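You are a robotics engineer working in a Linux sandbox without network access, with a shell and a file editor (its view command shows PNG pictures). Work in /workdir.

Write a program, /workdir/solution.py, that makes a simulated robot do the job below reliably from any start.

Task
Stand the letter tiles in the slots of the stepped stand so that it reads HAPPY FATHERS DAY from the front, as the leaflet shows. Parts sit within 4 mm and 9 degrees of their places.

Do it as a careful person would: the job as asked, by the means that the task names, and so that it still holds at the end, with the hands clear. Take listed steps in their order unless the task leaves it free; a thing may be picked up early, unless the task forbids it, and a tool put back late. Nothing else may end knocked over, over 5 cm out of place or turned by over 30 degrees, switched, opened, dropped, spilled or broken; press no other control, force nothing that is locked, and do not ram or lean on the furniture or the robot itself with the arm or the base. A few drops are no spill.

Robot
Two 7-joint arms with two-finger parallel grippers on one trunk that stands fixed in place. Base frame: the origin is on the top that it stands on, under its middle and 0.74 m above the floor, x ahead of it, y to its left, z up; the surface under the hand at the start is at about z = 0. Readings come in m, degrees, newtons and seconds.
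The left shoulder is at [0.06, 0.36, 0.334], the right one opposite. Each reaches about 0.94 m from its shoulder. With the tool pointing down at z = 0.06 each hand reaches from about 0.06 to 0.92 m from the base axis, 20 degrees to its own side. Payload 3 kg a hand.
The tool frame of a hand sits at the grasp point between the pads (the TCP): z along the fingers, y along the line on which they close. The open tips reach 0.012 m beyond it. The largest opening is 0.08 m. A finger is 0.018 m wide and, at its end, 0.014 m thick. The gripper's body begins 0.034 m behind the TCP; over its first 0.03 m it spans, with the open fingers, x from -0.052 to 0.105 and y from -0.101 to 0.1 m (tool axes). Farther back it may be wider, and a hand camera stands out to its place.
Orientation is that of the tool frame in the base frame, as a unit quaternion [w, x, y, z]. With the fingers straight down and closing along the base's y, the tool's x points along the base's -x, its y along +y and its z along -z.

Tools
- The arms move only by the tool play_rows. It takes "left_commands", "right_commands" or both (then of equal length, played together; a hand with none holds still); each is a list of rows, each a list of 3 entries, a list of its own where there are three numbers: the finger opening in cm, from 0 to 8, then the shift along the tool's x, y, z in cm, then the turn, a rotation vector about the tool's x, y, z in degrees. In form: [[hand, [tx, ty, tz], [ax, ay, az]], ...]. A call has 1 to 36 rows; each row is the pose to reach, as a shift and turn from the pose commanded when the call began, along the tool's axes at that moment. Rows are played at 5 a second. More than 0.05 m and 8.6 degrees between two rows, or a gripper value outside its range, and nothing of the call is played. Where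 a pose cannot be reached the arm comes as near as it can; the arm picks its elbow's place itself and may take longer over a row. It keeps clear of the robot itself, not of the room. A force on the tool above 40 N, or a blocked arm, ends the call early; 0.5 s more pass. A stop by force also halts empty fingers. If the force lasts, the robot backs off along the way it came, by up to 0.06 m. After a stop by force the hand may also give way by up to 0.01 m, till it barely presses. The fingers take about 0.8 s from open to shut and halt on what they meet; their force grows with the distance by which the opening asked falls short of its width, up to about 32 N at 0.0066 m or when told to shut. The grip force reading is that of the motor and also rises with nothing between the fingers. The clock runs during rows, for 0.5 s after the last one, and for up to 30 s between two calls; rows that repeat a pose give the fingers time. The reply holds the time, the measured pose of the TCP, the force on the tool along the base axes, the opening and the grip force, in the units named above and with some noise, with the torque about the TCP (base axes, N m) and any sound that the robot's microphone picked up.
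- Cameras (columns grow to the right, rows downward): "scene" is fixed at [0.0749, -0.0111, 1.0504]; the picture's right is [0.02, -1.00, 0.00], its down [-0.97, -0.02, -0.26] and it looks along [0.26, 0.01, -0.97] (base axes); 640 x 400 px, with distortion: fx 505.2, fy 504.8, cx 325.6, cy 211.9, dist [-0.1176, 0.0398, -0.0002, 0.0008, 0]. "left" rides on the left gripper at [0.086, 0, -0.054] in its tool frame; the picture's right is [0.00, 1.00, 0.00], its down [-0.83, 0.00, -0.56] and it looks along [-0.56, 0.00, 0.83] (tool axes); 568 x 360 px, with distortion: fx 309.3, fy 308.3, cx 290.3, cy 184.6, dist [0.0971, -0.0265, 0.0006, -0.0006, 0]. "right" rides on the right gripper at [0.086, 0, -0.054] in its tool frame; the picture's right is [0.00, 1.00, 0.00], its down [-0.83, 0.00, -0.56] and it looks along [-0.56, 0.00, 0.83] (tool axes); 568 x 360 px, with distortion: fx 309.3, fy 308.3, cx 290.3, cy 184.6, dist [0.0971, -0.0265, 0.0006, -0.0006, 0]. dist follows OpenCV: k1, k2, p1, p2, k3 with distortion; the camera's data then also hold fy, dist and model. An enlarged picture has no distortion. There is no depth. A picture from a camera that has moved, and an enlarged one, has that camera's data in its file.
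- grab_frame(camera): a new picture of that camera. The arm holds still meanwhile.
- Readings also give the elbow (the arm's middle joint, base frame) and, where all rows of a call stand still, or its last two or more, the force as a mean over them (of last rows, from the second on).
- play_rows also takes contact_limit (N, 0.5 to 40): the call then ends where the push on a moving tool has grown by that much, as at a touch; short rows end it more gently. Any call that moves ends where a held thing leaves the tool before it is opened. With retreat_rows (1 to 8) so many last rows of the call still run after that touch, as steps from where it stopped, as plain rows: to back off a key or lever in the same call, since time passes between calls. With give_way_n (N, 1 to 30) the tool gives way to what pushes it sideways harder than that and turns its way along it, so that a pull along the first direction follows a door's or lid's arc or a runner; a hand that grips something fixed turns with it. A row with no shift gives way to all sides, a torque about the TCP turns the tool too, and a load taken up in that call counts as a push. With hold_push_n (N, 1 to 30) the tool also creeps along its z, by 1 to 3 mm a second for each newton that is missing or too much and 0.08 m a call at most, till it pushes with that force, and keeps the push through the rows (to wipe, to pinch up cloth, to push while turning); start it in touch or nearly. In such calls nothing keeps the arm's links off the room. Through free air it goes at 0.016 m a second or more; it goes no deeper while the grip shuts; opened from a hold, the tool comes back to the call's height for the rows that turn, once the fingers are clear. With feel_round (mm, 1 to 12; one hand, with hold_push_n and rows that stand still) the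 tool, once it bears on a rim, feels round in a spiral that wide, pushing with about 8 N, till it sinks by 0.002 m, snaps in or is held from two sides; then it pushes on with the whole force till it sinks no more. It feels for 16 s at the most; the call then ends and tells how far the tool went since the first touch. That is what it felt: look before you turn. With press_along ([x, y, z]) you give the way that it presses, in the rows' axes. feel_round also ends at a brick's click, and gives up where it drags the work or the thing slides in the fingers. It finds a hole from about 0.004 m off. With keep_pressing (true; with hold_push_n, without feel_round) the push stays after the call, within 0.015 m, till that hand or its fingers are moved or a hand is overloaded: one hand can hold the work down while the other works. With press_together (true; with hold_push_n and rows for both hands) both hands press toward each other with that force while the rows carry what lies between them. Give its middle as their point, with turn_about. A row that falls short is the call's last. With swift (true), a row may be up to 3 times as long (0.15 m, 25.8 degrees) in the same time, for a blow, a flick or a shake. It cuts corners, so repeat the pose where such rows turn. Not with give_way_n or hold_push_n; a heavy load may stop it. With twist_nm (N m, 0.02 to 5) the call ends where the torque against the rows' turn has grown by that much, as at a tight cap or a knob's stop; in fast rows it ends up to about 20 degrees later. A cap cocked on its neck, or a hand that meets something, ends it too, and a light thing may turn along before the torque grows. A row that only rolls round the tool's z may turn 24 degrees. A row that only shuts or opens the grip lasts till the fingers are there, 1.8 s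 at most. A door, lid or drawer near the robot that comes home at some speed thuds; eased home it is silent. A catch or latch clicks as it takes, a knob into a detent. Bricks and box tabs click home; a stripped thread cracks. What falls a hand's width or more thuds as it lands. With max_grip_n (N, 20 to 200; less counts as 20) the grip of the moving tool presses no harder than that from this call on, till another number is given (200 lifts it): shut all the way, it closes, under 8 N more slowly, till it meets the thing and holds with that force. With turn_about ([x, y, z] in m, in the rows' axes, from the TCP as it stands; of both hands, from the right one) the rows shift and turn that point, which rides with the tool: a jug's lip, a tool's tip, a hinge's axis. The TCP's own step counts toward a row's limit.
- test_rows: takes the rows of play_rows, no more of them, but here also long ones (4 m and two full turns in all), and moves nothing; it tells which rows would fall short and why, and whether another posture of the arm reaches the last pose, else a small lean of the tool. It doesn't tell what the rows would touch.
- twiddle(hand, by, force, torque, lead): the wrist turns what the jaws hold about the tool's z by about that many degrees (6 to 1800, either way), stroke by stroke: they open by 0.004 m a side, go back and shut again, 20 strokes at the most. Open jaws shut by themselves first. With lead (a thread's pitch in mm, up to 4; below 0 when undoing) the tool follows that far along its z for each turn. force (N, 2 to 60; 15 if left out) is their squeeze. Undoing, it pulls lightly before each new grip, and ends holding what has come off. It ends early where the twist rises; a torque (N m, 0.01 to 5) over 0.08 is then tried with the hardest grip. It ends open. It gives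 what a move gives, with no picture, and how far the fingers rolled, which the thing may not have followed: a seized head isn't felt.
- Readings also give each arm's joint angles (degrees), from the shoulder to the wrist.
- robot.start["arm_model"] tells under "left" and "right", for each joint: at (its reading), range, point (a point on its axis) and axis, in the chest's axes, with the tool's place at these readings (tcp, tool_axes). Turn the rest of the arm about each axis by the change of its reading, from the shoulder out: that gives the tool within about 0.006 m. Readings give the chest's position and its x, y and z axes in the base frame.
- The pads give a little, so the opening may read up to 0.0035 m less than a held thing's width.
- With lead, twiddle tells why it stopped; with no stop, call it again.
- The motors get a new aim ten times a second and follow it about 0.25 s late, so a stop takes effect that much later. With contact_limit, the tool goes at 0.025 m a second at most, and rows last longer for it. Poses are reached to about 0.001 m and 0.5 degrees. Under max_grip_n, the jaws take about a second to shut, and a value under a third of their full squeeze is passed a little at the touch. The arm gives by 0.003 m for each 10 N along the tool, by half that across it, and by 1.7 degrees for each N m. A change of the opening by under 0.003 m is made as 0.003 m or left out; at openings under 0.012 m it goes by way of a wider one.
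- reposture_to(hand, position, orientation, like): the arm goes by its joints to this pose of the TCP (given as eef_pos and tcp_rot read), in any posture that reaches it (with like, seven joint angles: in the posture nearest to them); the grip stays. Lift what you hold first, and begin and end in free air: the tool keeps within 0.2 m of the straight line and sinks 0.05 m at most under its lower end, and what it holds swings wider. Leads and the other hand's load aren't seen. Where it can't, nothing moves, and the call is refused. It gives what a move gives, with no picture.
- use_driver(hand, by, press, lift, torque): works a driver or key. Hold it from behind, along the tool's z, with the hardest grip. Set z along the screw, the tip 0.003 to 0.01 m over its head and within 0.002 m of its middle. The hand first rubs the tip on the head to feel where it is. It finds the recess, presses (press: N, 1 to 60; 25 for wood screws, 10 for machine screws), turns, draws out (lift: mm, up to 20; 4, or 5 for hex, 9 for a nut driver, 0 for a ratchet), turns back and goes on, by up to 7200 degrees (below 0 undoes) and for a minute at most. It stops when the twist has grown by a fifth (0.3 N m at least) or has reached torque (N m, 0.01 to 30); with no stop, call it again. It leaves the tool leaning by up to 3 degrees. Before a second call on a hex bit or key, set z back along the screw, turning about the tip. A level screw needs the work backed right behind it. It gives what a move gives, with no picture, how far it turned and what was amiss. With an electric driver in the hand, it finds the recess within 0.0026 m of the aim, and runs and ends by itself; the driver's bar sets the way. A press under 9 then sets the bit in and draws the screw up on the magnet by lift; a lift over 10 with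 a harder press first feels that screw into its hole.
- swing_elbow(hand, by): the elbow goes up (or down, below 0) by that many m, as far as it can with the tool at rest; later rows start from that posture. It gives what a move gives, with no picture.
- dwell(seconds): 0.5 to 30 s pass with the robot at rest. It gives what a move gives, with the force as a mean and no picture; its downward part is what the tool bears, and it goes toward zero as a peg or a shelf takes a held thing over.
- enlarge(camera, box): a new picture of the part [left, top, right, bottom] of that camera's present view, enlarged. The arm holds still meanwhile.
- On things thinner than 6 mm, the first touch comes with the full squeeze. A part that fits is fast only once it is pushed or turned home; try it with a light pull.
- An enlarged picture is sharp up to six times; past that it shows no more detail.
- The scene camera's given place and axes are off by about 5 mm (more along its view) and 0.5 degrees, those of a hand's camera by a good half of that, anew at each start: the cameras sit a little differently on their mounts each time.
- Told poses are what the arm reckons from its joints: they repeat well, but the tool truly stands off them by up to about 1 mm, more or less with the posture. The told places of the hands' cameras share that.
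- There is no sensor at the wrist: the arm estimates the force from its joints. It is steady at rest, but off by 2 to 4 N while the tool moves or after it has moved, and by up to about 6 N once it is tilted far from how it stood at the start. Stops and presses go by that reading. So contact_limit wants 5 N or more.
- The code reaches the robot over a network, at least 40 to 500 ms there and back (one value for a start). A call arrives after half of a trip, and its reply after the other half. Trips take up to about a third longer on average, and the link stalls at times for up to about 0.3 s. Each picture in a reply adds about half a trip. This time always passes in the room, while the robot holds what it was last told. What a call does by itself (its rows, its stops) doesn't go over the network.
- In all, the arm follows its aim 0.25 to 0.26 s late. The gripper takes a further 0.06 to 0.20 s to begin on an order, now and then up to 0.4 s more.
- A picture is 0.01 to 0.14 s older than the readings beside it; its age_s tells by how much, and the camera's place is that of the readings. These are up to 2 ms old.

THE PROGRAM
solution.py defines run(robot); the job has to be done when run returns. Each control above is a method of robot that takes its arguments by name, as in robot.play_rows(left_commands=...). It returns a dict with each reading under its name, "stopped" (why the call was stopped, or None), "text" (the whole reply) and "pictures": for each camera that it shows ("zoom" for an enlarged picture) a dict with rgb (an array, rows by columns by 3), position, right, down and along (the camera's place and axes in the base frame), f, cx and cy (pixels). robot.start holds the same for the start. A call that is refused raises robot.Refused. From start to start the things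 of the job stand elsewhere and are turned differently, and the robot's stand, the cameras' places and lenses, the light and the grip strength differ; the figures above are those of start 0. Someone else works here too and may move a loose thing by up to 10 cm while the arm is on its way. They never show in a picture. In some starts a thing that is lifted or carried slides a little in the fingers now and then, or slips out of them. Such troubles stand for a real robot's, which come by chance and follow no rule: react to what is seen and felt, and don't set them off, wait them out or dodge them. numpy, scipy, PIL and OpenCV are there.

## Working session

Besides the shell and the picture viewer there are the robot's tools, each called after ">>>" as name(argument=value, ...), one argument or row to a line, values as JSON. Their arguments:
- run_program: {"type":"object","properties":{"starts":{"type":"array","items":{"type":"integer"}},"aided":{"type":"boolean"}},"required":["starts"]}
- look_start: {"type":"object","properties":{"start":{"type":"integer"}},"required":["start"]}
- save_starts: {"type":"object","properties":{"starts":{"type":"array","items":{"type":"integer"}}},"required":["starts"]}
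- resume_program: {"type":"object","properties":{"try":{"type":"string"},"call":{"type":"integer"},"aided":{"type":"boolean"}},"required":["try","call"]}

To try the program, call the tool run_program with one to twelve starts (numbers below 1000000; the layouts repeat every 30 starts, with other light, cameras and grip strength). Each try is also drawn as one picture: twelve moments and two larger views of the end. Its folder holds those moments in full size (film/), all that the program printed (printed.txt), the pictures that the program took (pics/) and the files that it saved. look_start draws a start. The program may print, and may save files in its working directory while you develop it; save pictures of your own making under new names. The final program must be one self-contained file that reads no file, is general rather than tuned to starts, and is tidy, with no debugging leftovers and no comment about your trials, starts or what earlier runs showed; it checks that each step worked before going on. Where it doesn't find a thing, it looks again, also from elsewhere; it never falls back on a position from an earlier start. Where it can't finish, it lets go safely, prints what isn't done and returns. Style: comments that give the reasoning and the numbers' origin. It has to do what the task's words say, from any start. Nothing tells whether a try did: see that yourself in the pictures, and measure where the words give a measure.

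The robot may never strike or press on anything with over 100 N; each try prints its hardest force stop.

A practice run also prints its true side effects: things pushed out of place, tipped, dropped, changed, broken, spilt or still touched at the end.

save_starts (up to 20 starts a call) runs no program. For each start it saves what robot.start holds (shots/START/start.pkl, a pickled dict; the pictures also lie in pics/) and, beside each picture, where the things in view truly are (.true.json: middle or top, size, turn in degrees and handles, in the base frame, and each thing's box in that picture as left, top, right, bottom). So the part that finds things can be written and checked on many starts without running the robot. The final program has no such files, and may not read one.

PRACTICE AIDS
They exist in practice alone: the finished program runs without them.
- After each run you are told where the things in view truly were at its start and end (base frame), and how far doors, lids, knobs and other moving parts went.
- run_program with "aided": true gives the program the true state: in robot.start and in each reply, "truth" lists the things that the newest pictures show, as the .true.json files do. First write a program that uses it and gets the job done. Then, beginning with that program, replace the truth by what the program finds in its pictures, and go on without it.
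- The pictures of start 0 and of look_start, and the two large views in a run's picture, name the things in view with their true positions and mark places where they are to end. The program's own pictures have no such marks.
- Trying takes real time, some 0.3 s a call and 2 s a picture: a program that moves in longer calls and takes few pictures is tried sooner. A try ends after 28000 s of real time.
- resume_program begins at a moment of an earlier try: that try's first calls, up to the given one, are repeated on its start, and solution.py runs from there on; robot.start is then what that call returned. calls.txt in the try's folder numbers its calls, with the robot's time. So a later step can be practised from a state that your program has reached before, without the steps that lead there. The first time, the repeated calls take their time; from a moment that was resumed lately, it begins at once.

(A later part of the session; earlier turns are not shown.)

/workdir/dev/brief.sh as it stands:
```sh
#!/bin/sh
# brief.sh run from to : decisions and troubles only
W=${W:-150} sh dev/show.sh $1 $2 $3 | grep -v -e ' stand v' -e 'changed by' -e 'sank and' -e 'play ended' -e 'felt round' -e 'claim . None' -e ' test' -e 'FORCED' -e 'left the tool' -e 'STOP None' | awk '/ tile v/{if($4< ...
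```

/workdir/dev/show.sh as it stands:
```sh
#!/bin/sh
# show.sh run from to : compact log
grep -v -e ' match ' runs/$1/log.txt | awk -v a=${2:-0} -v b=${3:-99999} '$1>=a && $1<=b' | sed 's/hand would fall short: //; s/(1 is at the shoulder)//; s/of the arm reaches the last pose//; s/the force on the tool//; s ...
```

View /tmp/o.png

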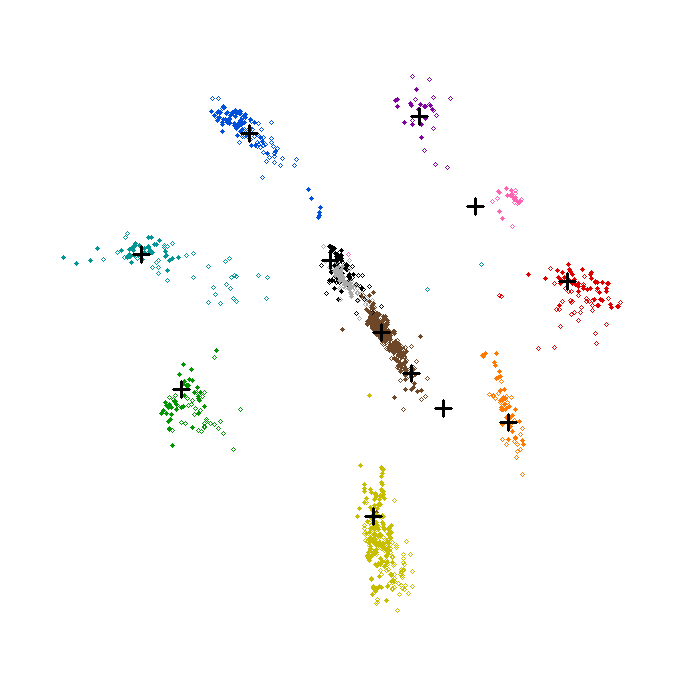

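View /workdir/runs/018_start31/film.png

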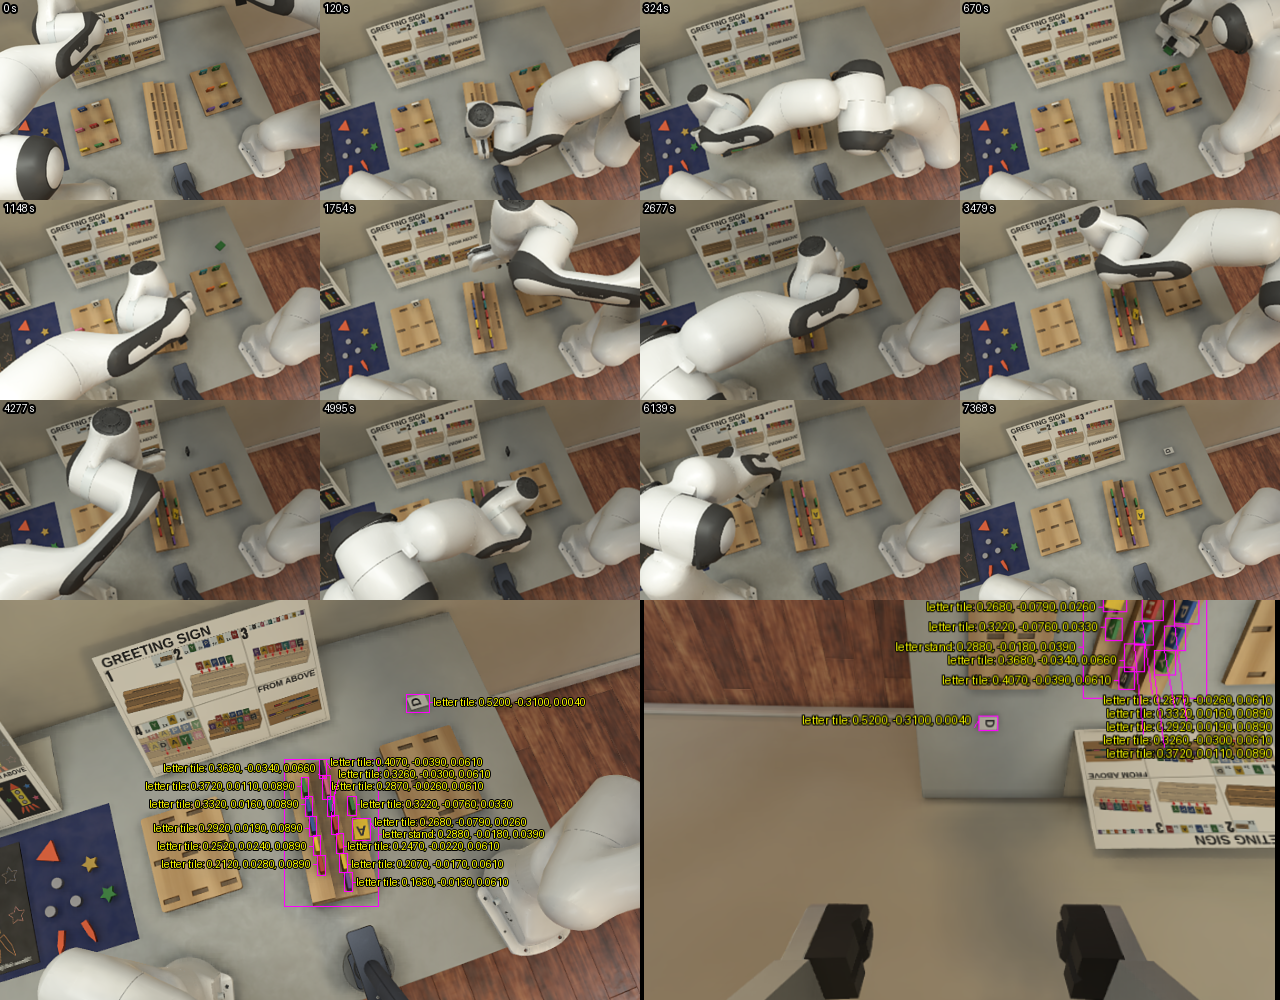

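```bash
cd /workdir && W=140 sh dev/show.sh 018_start31 3635 3740 | grep -v -e ' test' -e 'changed by'| cut -c1-100; echo; sh dev/brief.sh 018_start31 4700 9000 | grep -v -e release -e search -e '(1, 6) S' | cut -c1-115 | head -60;  grep -B1 -A1 'passed its' runs/018_start31/log.txt | cut -c1-160
```

```text
 3635 stand v275 0.79 [ 0.3 -0. -0.4] [-0.1 0. -0. ]
 3635 tile v275 0.98 [0.1 0.3 0.6] [ 0.1 -0. 0.5]
 3635 claim E (1, 4) True
 3635 CHOOSE (1, 6) S [416. -39. 64.] z[ 8. -1. 6.] y[ 1. 10. 0.] read left y lean 37 blind g833 slo
 3653 tile v276 0.93 [-0. -0.5 -0.1] [-2.2 -0. 0.1]
 3666 tile v277 0.88 [-0.3 0.9 -0.3] [ 0. -0.5 -0.1]
 3666 stand v277 0.84 [-0.2 0.5 -0.6] [-0. 0. 0.1]
 3672 play ended [ -8.8 -0. -23.5] [-0.2 0.2 0.1] [-1.7, -1.5, 2.3] [89.9, 17.5, -38.9, 140.4, -14.1
 3673 tile v278 0.82 [-0.1 -0. 0.6] [0.1 0.9 0. ]
 3673 stand v278 0.82 [ 0.3 -0.3 -0.6] [-0.1 0. 0.1]
 3681 play ended [-3.3 -0.5 -7.6] [ 0.4 -0.6 0.1] [2.5, -0.7, 2.9] [89.1, 20.8, -38.2, 140.7, -16.7,
 3683 tile v279 0.94 [-0.2 -0. 0.1] [0. 0.2 0. ]
 3683 stand v279 0.84 [-0.3 0.1 -0.5] [-0.1 0. -0.1]
 3691 play ended [-3.6 -0.1 -5.7] [ 0.1 -0.4 -0.1] [1.6, -0.4, 2.2] [89.1, 21.1, -38.2, 140.6, -17.2
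 3692 tile v280 0.85 [ 0.3 0.1 -0.4] [-0. -1.6 0. ]
 3692 stand v280 0.86 [ 0. 0.1 -0.6] [-0.1 0. -0. ]
 3700 play ended [-3.6 -0.3 -6.9] [ 0.3 -0.4 -0.2] [2.7, -3.1, 2.6] [87.1, 20.3, -36.0, 140.3, -12.9
 3726 tile v281 0.88 [-0. -1.2 0.3] [0.2 0.5 0.1]
 3730 release [-0.5 0.4 -0.3] [0.2 0. 0.1]
 3733 tile v282 1.00 [ 0.2 -0.9 0. ] [0. 0. 0.2]
 3733 claim S None True

 4704 MISHAP the arm stopped on its way
 4818 MISHAP the arm stopped on its way
 4832 (1, 5) R [371 -34 64] z[3 -1 9] y[1 10 0] read left y 11 blind g761 slot
 4859 tile v352 0.63 [-0.1 -0.2 -0.2] [0.1 0.6 0 ]
 4868 tile v353 0.63 [-0.3 0.4 0.2] [-0.2 -0.3 0 ]
 4876 tile v354 0.67 [0.4 0.3 0.8] [0.1 -1.7 0 ]
 4925 (1, 5) R [468 -136 22] z[0 0 10] y[5 -9 0] read left y 0 blind g818 slot
 4965 claim R (1, 5) True
 4965 (2, 0) D [242 -69 29] z[0 -1 10] y[1 10 1] read left x 16 blind g334 slot
 5006 claim D (2, 0) True
 5006 none (2, 1) [274 -58 37] z[-9 4 0] y[3 7 -6]
 5046 SHOVE True [300 -122 37] z[-9 4 0] y[3 7 -6]
 5087 FOUND A [279 -58 36] z[-9 4 3] y[1 7 -7] True err [-1 0 0] tilt 74/74
 5087 none (2, 1) [279 -58 36] z[-9 4 3] y[1 7 -7]
 5137 SHOVE True [279 -128 36] z[-9 4 3] y[1 7 -7]
 5183 FOUND A [281 -59 35] z[-9 3 3] y[0 7 -8] True err [0 0 0] tilt 74/73
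 5183 none (2, 1) [281 -59 35] z[-9 3 3] y[0 7 -8]
 5217 SHOVE True [281 -129 35] z[-9 3 3] y[0 7 -8]
 5265 FOUND A [281 -59 33] z[-9 3 2] y[1 7 -7] True err [0 0 -1] tilt 81/80
 5265 none (2, 1) [281 -59 33] z[-9 3 2] y[1 7 -7]
 5300 SHOVE True [281 -129 33] z[-9 3 2] y[1 7 -7]
 5349 FOUND A [281 -59 33] z[-9 3 2] y[1 7 -8] True err [0 0 0] tilt 81/80
 5349 none (2, 1) [281 -59 33] z[-9 3 2] y[1 7 -8]
 5404 SHOVE True [281 -129 33] z[-9 3 2] y[1 7 -8]
 5448 FOUND A [281 -59 33] z[-9 3 2] y[1 6 -8] True err [0 0 -1] tilt 80/80
 5448 none (2, 1) [281 -59 33] z[-9 3 2] y[1 6 -8]
 5501 SHOVE True [281 -129 33] z[-9 3 2] y[1 6 -8]
 5551 FOUND A [281 -59 33] z[-9 3 2] y[1 6 -8] True err [0 0 0] tilt 81/80
 5556 tile v401 0.65 [-0.5 -0.1 0 ] [-0.2 -0.1 0 ]
 5560 INSPECT False
 5627 claim S (1, 6) True
 5645 (2, 0) D [242 -68 26] z[0 -1 10] y[1 10 1] read left x 25 front g315 slot
 5659 tile v407 0.68 [-0.2 1.5 3.8] [-0.1 1.1 0.2]
 5751 tile v412 0.60 [0.1 -0.9 -0.6] [1.6 0.1 -0.1]
 5757 tile v413 0.66 [0.2 0.4 0 ] [0 0 1.1]
 5772 (2, 0) D [540 -210 22] z[0 0 10] y[10 0 0] read left x 10 blind g335 slot
 5893 (2, 0) D [480 171 22] z[0 0 10] y[-9 5 0] read right x 20 front g317 slot
 6014 (2, 0) D [480 -129 22] z[0 0 10] y[10 0 0] read left x 20 front g317 slot
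 6119 (2, 0) D [440 112 22] z[0 0 10] y[-5 -9 0] read left x 20 front g315 slot
 6233 tile v440 0.43 [-0.4 -0.6 -2.9] [0 -0.1 -0.1]
 6233 tile v440 0.43 [-0.4 -0.8 -2.8] [0.1 -0.1 -0.1]
 6240 tile v441 0.40 [0.4 0.3 0 ] [0 0 -0.3]
 6240 MISHAP the D didn't stay where it was put
 6285 FOUND D [540 -210 22] z[0 0 10] y[10 0 0] True err [0 0 0] tilt 0/0
 6313 (2, 0) D [540 -210 22] z[0 0 10] y[10 0 0] read right x 10 blind g335 slot
 6323 tile v448 0.60 [0 0.3 0 ] [0 0 -0.2]
 6348 SHORT ached as far as the arm can: row 1 (row 1: the arm would meet the robot's body; short by 0.004 m and 0.
 6359 SHORT hed as far as the arm can: row 20 (row 20: the arm would meet the robot's body; short by 0.003 m and 0.
 6450 (2, 0) D [540 -209 22] z[0 0 10] y[10 0 0] read left x 10 blind g335 slot
 6535 MISHAP the tile left the fingers
 6588 FOUND D [565 -194 4] z[9 5 0] y[0 0 -10] True err [0 0 0] tilt 90/90
 6608 (2, 0) D [565 -194 4] z[9 5 0] y[0 0 -10] read right x nan front g1 [520 -309 4] z[5 -9 0] y[0 0 -10]
 6661 (2, 0) D [520 -309 4] z[5 -9 0] y[0 0 -10] read right x nan front g67 [520 -309 4] z[5 -9 0] y[0 0 -10]
 6712 (2, 0) D [520 -309 4] z[5 -9 0] y[0 0 -10] read right z nan front g969 [520 -309 4] z[0 10 0] y[0 0 -10]
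 6755 none (2, 1) [281 -59 33] z[-9 3 2] y[1 6 -8]
 6805 SHOVE True [281 -129 33] z[-9 3 2] y[1 6 -8]
 6853 FOUND A [277 -61 26] z[-10 2 0] y[0 0 -10] True err [-1 0 0] tilt 90/90
 6853 none (2, 1) [277 -61 26] z[-10 2 0] y[0 0 -10]
 6894 SHOVE True [277 -131 26] z[-10 2 0] y[0 0 -10]
 6943 FOUND A [277 -62 26] z[-10 2 0] y[0 0 -10] True err [-1 0 0] tilt 90/90
   277   play ended [-1.2 -0.3 -5.2] [-0.1  0.1  0.1] [-0.2, 1.1, -0.9] [65.8, 45.0, 6.5, 101.5, 12.1, 25.4, -61.5]
   279   STOP passed its limit at 40 N (the readings a None
   279   play ended [  7.4 -47.9  -2.7] [-0.  0. -0.] [-1.1, 0.6, -2.0] [66.8, 43.1, 6.9, 105.2, 12.2, 23.3, -60.4]
```

```bash
cd /workdir && wc -l src/*.py && cat src/10_head.py src/20_geometry.py src/30_views.py
```

```text
   37 src/10_head.py
  150 src/20_geometry.py
  215 src/30_views.py
  158 src/40_room.py
  205 src/50_tiles.py
   97 src/55_scene.py
  259 src/60_arm.py
  170 src/70_plan.py
  491 src/80_job.py
 1782 total
"""Stand the letter tiles in the stepped stand so that it reads HAPPY FATHERS DAY.

The hand cameras are first calibrated on the stand. Then, row by row in the leaflet's order, each
tile is found by its colour, checked by its letter, gripped, measured in the fingers together with
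its slot, put in under a force limit and looked at again. A tile that no single grip can take to
its slot (it stands too near the robot, or it has slipped and fallen) is first set down on the
free table, and turned upright on the way if need be.

Lengths are in metres. The tile's and the stand's own axes are: x to the reader's right, y away
from the reader, z up. Sizes of things and of the hand were measured with the robot's cameras.
"""
import collections
import contextlib
import functools
import itertools

import cv2
import numpy as np
from scipy import ndimage
from scipy.spatial.transform import Rotation

# ---------------------------------------------------------------------------------- the things

TILE = np.array([0.016, 0.004, 0.022])          # half sizes
WORDS = ("HAPPY", "FATHERS", "DAY")             # top step first, as the leaflet orders them
STEP_TOP = (0.078, 0.050, 0.022)
STEP_Y = (0.046, 0.0, -0.046)                   # middles of the steps
STEP = np.array([0.147, 0.023])                 # half length and half depth of a step
SLOT_Y = (0.038, -0.008, -0.054)
SLOT = np.array([0.01675, 0.00475])             # half sizes: 0.75 mm of play on each side
SLOT_PITCH = 0.040
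SLOT_DEPTH = 0.011
CHAMFER = 0.0014                                # a slot looks dark from this far under the step
RACK = np.array([0.1045, 0.087, 0.007])         # half sizes of the boards that the tiles come in
RACK_FLOOR = 0.005                              # height of the floor of a rack's slots
SHEET = (0.21, 0.297, 28.0)                     # the leaflet (A3): half width, height, degrees of lean

# ------------------------------------------------------------------------------------ geometry

UP = np.array([0.0, 0.0, 1.0])
CORNERS = np.array(list(itertools.product((-1.0, 1.0), repeat=3)))


def pose(rot=np.eye(3), at=(0, 0, 0)):
    """The 4 x 4 pose, or a stack of them, from rotations and places."""
    rot, at = np.asarray(rot, float), np.asarray(at, float)
    out = np.zeros(np.broadcast_shapes(rot.shape[:-2], at.shape[:-1]) + (4, 4))
    out[..., :3, :3], out[..., :3, 3], out[..., 3, 3] = rot, at, 1.0
    return out


def turn(axis, degrees):
    """The rotation about "x", "y" or "z" by an angle, or a stack of them."""
    way = np.eye(3)["xyz".index(axis)]
    return Rotation.from_rotvec(np.multiply.outer(np.radians(degrees), way)).as_matrix()


def nudge(step):
    """The pose for a shift (first three numbers) and a rotation vector (last three)."""
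    return pose(Rotation.from_rotvec(step[..., 3:]).as_matrix(), step[..., :3])


def step_of(frame):
    """The reverse of nudge."""
    return np.r_[frame[:3, 3], Rotation.from_matrix(frame[:3, :3]).as_rotvec()]


def apply(frame, points):
    return points @ np.swapaxes(frame[..., :3, :3], -1, -2) + frame[..., None, :3, 3]


def inverse(frame):
    return np.linalg.inv(frame)


def raised(frame, height):
    return pose(at=np.multiply.outer(height, UP)) @ frame


def difference(a, b):
    """The distance and the angle (degrees) between two poses."""
    angle = Rotation.from_matrix(a[:3, :3].T @ b[:3, :3]).magnitude()
    return np.linalg.norm(a[:3, 3] - b[:3, 3]), np.degrees(angle)


def squared(frame, way=UP):
    """The pose turned as little as may be to have one of its axes along that way."""
    axes = np.r_[frame[:3, :3].T, -frame[:3, :3].T]
    tip = Rotation.align_vectors(way, axes[(axes @ way).argmax()])[0]
    return pose(tip.as_matrix() @ frame[:3, :3], frame[:3, 3])


def yaw_of(way):
    return np.degrees(np.arctan2(way[1], way[0]))


def pointing_down(yaw, lean=0.0):
    """Tool axes with the fingers down. At yaw 0 the camera is on the robot's side and looks
    ahead; a positive lean lifts the camera's side."""
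    return turn("z", yaw) @ np.diag([-1.0, 1.0, -1.0]) @ turn("y", lean)


class Boxes:
    """Oriented boxes: all that the program knows of solid things is kept in this form."""

    def __init__(self, frames=(), halves=()):
        self.frames = np.array(frames, float).reshape(-1, 4, 4)
        self.halves = np.array(halves, float).reshape(-1, 3)

    @classmethod
    def spanning(cls, *spans):
        """Boxes along the axes, each given as (x0, x1, y0, y1, z0, z1)."""
        spans = np.array(spans, float).reshape(-1, 3, 2)
        return cls(pose(at=spans.mean(2)), abs(spans[..., 1] - spans[..., 0]) / 2)

    def __add__(self, other):
        return Boxes(np.concatenate([self.frames, other.frames]),
                     np.concatenate([self.halves, other.halves]))

    def moved(self, frame):
        return Boxes(frame @ self.frames, self.halves)

    def corners(self):
        return apply(self.frames, CORNERS * self.halves[:, None]).reshape(-1, 3)

    def distance(self, points):
        """From each point to the nearest box; below 0 inside."""
        best = np.full(points.shape[:-1], np.inf)
        for frame, half in zip(self.frames, self.halves):
            out = abs((points - frame[:3, 3]) @ frame[:3, :3]) - half
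            best = np.minimum(best, np.linalg.norm(np.maximum(out, 0), axis=-1)
                              + np.minimum(out.max(-1), 0))
        return best

    def first_hit(self, eye, points):
        """The share of the way from the eye to each point at which a box is met (inf: none)."""
        best = np.full(points.shape[:-1], np.inf)
        for frame, half in zip(self.frames, self.halves):
            start, way = (eye - frame[:3, 3]) @ frame[:3, :3], (points - eye) @ frame[:3, :3]
            way = np.where(abs(way) < 1e-9, 1e-9, way)
            a, b = (-half - start) / way, (half - start) / way
            enter, leave = np.minimum(a, b).max(-1), np.maximum(a, b).min(-1)
            best = np.where((enter < leave) & (enter > 0), np.minimum(best, enter), best)
        return best

    def gap(self, frames, others, enough=0.02):
        """The least gap to the other boxes, up to `enough`, with these boxes moved to each of
        the frames. The separating axis test gives it; it never overrates a gap."""
        middles, radii = apply(frames, self.frames[:, :3, 3]), np.linalg.norm(self.halves, axis=1)
        best = np.full(len(frames), enough)
        for frame, half in zip(others.frames, others.halves):
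            which, box = np.nonzero(Boxes(frame, half).distance(middles) - radii < best[:, None])
            local = inverse(frame) @ frames[which] @ self.frames[box]
            rot, at = local[:, :3, :3], local[:, :3, 3]
            rough = (abs(at) - (abs(rot) * self.halves[box, None]).sum(2) - half).max(1)
            close = rough < best[which]
            which, box, rot, at, rough = (a[close] for a in (which, box, rot, at, rough))
            own = np.swapaxes(rot, 1, 2)
            crossed = np.cross(own[:, :, None], np.eye(3)).reshape(-1, 9, 3)
            axes = np.concatenate([own, crossed], 1)
            size = np.linalg.norm(axes, axis=2)
            apart = (abs(axes @ at[..., None])[..., 0] - abs(axes) @ half
                     - (abs(axes @ rot) * self.halves[box, None]).sum(2))
            apart = np.where(size > 1e-3, apart / np.maximum(size, 1e-3), -1.0).max(1)
            np.minimum.at(best, which, np.maximum(apart, rough))
        return best


STAND_BOXES = Boxes.spanning(*[(-STEP[0], STEP[0], y - STEP[1], y + STEP[1], 0, top)
                               for y, top in zip(STEP_Y, STEP_TOP)])
TABLE = Boxes.spanning((-0.3, 0.9, -0.9, 0.9, -0.1, 0))
SLOTS = [(row, place) for row, word in enumerate(WORDS) for place in range(len(word))]


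def letter_of(slot):
    return WORDS[slot[0]][slot[1]]


def mouth(slot):
    """The middle of a slot's opening, in the stand's axes."""
    row, place = slot
    return np.array([(place - (len(WORDS[row]) - 1) / 2) * SLOT_PITCH, SLOT_Y[row], STEP_TOP[row]])


def seat(slot):
    """The pose of a tile that is home in the slot, in the stand's axes."""
    return pose(at=mouth(slot) + UP * (TILE[2] - SLOT_DEPTH))

# ------------------------------------------------------------------- pictures and fitting poses


class Camera:
    """What is learnt about one hand camera: its true seat on the hand and its colour cast."""

    def __init__(self):
        self.mount, self.cast = np.eye(4), None


class View:
    """One picture, freed of lens distortion, with the boxes of the hand that took it."""

    def __init__(self, picture, camera, hand):
        self.camera, self.hand = camera, hand
        self.told = pose(np.c_[picture["right"], picture["down"], picture["along"]],
                         picture["position"])
        self.focal = np.array([picture["f"], picture.get("fy", picture["f"])])
        self.middle = np.array([picture["cx"], picture["cy"]])
        lens = np.eye(3)
        lens[:2, :2], lens[:2, 2] = np.diag(self.focal), self.middle
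        self.size = np.array(picture["rgb"].shape[1::-1])
        source = np.dstack(cv2.initUndistortRectifyMap(
            lens, np.array(picture.get("dist", np.zeros(5))), None, lens, tuple(self.size),
            cv2.CV_32FC1))
        self.rgb = cv2.remap(picture["rgb"].astype(np.float32), source, None, cv2.INTER_CUBIC,
                             borderMode=cv2.BORDER_REPLICATE).clip(0, 255)
        self.valid = ((source > 2) & (source < self.size - 3)).all(2).astype(np.float32)
        if camera.cast is None:         # most of its first picture is the grey table
            tones = np.log(blur(self.rgb, 2) + 1).reshape(-1, 3)
            camera.cast = np.median(tones - tones[:, 1:2], 0)

    @property
    def frame(self):
        return self.told @ self.camera.mount

    @property
    def eye(self):
        return self.frame[:3, 3]

    def project(self, points, frame=None):
        frame = self.frame if frame is None else frame
        local = (points - frame[:3, 3]) @ frame[:3, :3]
        return local[..., :2] / np.maximum(local[..., 2:], 1e-3) * self.focal + self.middle

    def at(self, image, points):
        return sample(image, self.project(points))

    def sees(self, points, solids):
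        """Whether points are in the picture, with nothing more than 1 mm in front of them."""
        way = np.linalg.norm(points - self.eye, axis=-1)
        free = (solids + self.hand).first_hit(self.eye, points) * way > way - 0.001
        return free & (self.at(self.valid, points) > 0.99)

    def depth(self, solids):
        """For each pixel, the distance along the camera's axis to the nearest of the solids."""
        frame, depth = self.frame, np.full(self.rgb.shape[:2], np.inf, np.float32)
        for box, half in zip(solids.frames, solids.halves):
            corners = self.project(apply(box, CORNERS * half))
            low = np.clip(corners.min(0), 0, self.size).astype(int)
            high = np.clip(corners.max(0) + 2, 0, self.size).astype(int)
            pixels = np.dstack(np.meshgrid(*map(np.arange, low, high)))
            rays = np.dstack([(pixels - self.middle) / self.focal, np.ones(pixels.shape[:2])])
            part = depth[low[1]:high[1], low[0]:high[0]]
            part[:] = np.minimum(part, Boxes(box, half).first_hit(self.eye, apply(frame, rays)))
        return depth

    def tones(self):
        """Logarithms of the colours without the cast: their differences don't depend on shade.
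        The 10 grey levels that are added keep the noise of dark pixels small."""
        return np.log(blur(self.rgb, 0.7) * np.exp(-self.camera.cast).astype(np.float32) + 10)

    @property
    def hue(self):
        return self.tones[..., ::2] - self.tones[..., 1:2]

    def lines(self):
        """The edges in the picture, each as a vector at twice the angle of its normal, so that
        it doesn't matter which side is brighter. All but the faintest get the length 1."""
        slopes = [cv2.Sobel(blur(self.tones, 0.6), -1, *way) / 8 for way in ((1, 0), (0, 1))]
        doubled = ((slopes[0] + 1j * slopes[1]) ** 2).mean(2)
        doubled /= cv2.dilate(abs(doubled), np.ones((5, 5))) + 0.012 ** 2
        return blur(np.dstack([doubled.real, doubled.imag]) * self.valid[..., None], 0.6) * 1.3


def blur(image, sigma):
    return cv2.GaussianBlur(image.astype(np.float32), (0, 0), sigma)


def ramp(value, low, high):
    return np.clip((value - low) / (high - low), 0, 1)


def sample(image, pixels):
    """The image between its pixels; 0 outside it. OpenCV wants the places as a small table."""
    flat = np.clip(pixels, -1e4, 1e4).astype(np.float32).reshape(-1, 2)
    table = np.concatenate([flat, np.zeros((2048 - len(flat) % 2048, 2), np.float32)])
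    values = cv2.remap(image.astype(np.float32, copy=False), table.reshape(-1, 2048, 2), None,
                       cv2.INTER_LINEAR)
    values = values.reshape((-1,) + image.shape[2:])[:len(flat)]
    return values.reshape(pixels.shape[:-1] + image.shape[2:])


def grid(*axes):
    return np.stack(np.meshgrid(*axes, indexing="ij"), -1).reshape(-1, len(axes))


def stepped(frames, steps):
    """Poses shifted along the base's axes and turned about their own middles."""
    small = nudge(steps)
    return pose(small[..., :3, :3] @ frames[..., :3, :3], frames[..., :3, 3] + steps[..., :3])


def doubts(shifts, degrees, axes=np.eye(3)):
    """How far off a pose may be: six steps, along and about three axes (the columns)."""
    return np.r_[shifts, np.radians(degrees)][:, None] * np.kron(np.eye(2), axes.T)


def level_doubt(shift, degrees):
    """For a thing that can only slide and turn on its support."""
    return doubts((shift, shift, 0), (0, 0, degrees))


def free_doubt(shift, degrees):
    return doubts([shift] * 3, [degrees] * 3)


def climb(score, seeds, doubt, keep=30, rounds=14):
    """The pose of highest score, and that score. The best seeds each climb on their own by
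    random steps that shrink, so that look-alike poses are all followed to their peaks."""
    rng = np.random.default_rng(0)
    values = np.concatenate([score(seeds[i:i + 2000]) for i in range(0, len(seeds), 2000)])
    best = seeds[np.argsort(-values)[:keep]]
    for size in np.geomspace(1, 0.1, rounds):
        steps = rng.normal(size=(len(best), 24, 6)) @ doubt * size
        steps[:, 0] = 0
        tried = stepped(np.repeat(best, 24, 0), steps.reshape(-1, 6))
        values = score(tried).reshape(len(best), 24)
        best = tried[np.arange(len(best)) * 24 + values.argmax(1)]
    return best[values.max(1).argmax()], values.max()


def edge(start, end, count, bright=(0, 0, 0)):
    """Points along an edge. Each comes with the edge's direction, a direction across it (if one
    side is special), and whether that side is known to be the brighter."""
    way = np.subtract(end, start)
    return [np.r_[start + way * t, way / np.linalg.norm(way), bright, np.any(bright)]
            for t in np.linspace(0.1, 0.9, count)]


Trace = collections.namedtuple("Trace", "points pixels normals sides found")


def trace(view, frame, outline, solids, reach):
    """Look across each visible edge point of a thing at `frame` for the edge in the picture."""
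    outline = outline[view.sees(apply(frame, outline[:, :3]), solids)]
    points = apply(frame, outline[:, :3])
    pixels = view.project(points)
    along, aside = (view.project(apply(frame, outline[:, :3] + 1e-3 * way)) - pixels
                    for way in (outline[:, 3:6], outline[:, 6:9]))
    along /= np.linalg.norm(along, axis=1, keepdims=True) + 1e-9
    normals = along[:, ::-1] * [-1, 1]
    sides = np.sign((aside * normals).sum(1))
    distance = np.linalg.norm(points - view.eye, axis=1, keepdims=True)
    span = np.maximum(2, reach * view.focal[0] / distance)
    offsets = np.arange(-span.max(initial=2) - 2, span.max(initial=2) + 2, 0.25)
    across = pixels[:, None] + offsets[:, None] * normals[:, None]
    profile = sum(sample(view.rgb, across + k * along[:, None]) for k in (-1.2, 0, 1.2)) / 3
    slope = 4 * ndimage.gaussian_filter1d(profile, 2.5, axis=1, order=1)
    strength = np.where(outline[:, 9:], sides[:, None] * slope[..., 0],
                        np.linalg.norm(slope, axis=2) / 1.7)
    before, after = np.roll(strength, 1, 1), np.roll(strength, -1, 1)
    peaks = (strength >= before) & (strength > after) & (abs(offsets) <= span)
    merit = np.where(peaks, strength * np.exp(-(offsets / span) ** 2), 0)
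    k = (np.arange(len(points)), merit.argmax(1))
    bend = np.minimum(before[k] - 2 * strength[k] + after[k], -1e-6)
    offset = offsets[k[1]] + 0.25 * np.clip(0.5 * (before[k] - after[k]) / bend, -1, 1)
    # Grain makes slopes of up to about 2 grey levels a pixel.
    return Trace(outline[:, :3], pixels + offset[:, None] * normals, normals, sides, merit[k] > 2)


def adjust(views, traces, frame, doubt, mount_doubt=np.zeros((6, 6))):
    """The pose near `frame`, and the change of the camera's mount, that lay a thing's edges on
    the traced ones; also the share of its edge points that then lie within a pixel. Blur makes
    an outline swell or shrink by some 0.3 pixels; that is fitted too, or it would pass for depth."""
    def misses(x):
        thing, mount = stepped(frame, x[:6] @ doubt), nudge(x[6:12] @ mount_doubt)
        return np.concatenate([
            ((view.project(apply(thing, t.points), view.frame @ mount) - t.pixels)
             * t.normals).sum(1) + 0.3 * x[12] * t.sides for view, t in zip(views, traces)])

    free = np.r_[doubt.any(1), mount_doubt.any(1), True]
    found, x = np.concatenate([t.found for t in traces]), np.zeros(13)
    for tolerance in (16, 4, 2, 1, 0.5, 0.5):       # pixels; larger misses count less and less
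        miss = misses(x)
        slopes = np.stack([(misses(x + 0.01 * e) - miss) * 100 if used else 0 * miss
                           for e, used in zip(np.eye(13), free)], 1)
        weighted = slopes.T * found / (tolerance ** 2 + miss ** 2)
        x -= np.linalg.solve(weighted @ slopes + np.eye(13), weighted @ miss + x)
    share = (found & (abs(misses(x)) < 1)).sum() / max(len(found), 20)
    return stepped(frame, x[:6] @ doubt), nudge(x[6:12] @ mount_doubt), share


def fit(views, outline, frame, doubt, solids, reaches=(0.003, 0.0015, 0.001), prior=None):
    """Refine a pose on the pictures' edges. `outline` gives the edges that an eye can see,
    `solids` what may hide them. What the edges leave open is taken from the prior pose."""
    prior = frame if prior is None else prior
    for reach in reaches:
        traces = [trace(view, frame, outline(apply(inverse(frame), view.eye[None])[0]),
                        solids(frame), reach) for view in views]
        frame, _, share = adjust(views, traces, prior, doubt)
    return frame, share, traces
```

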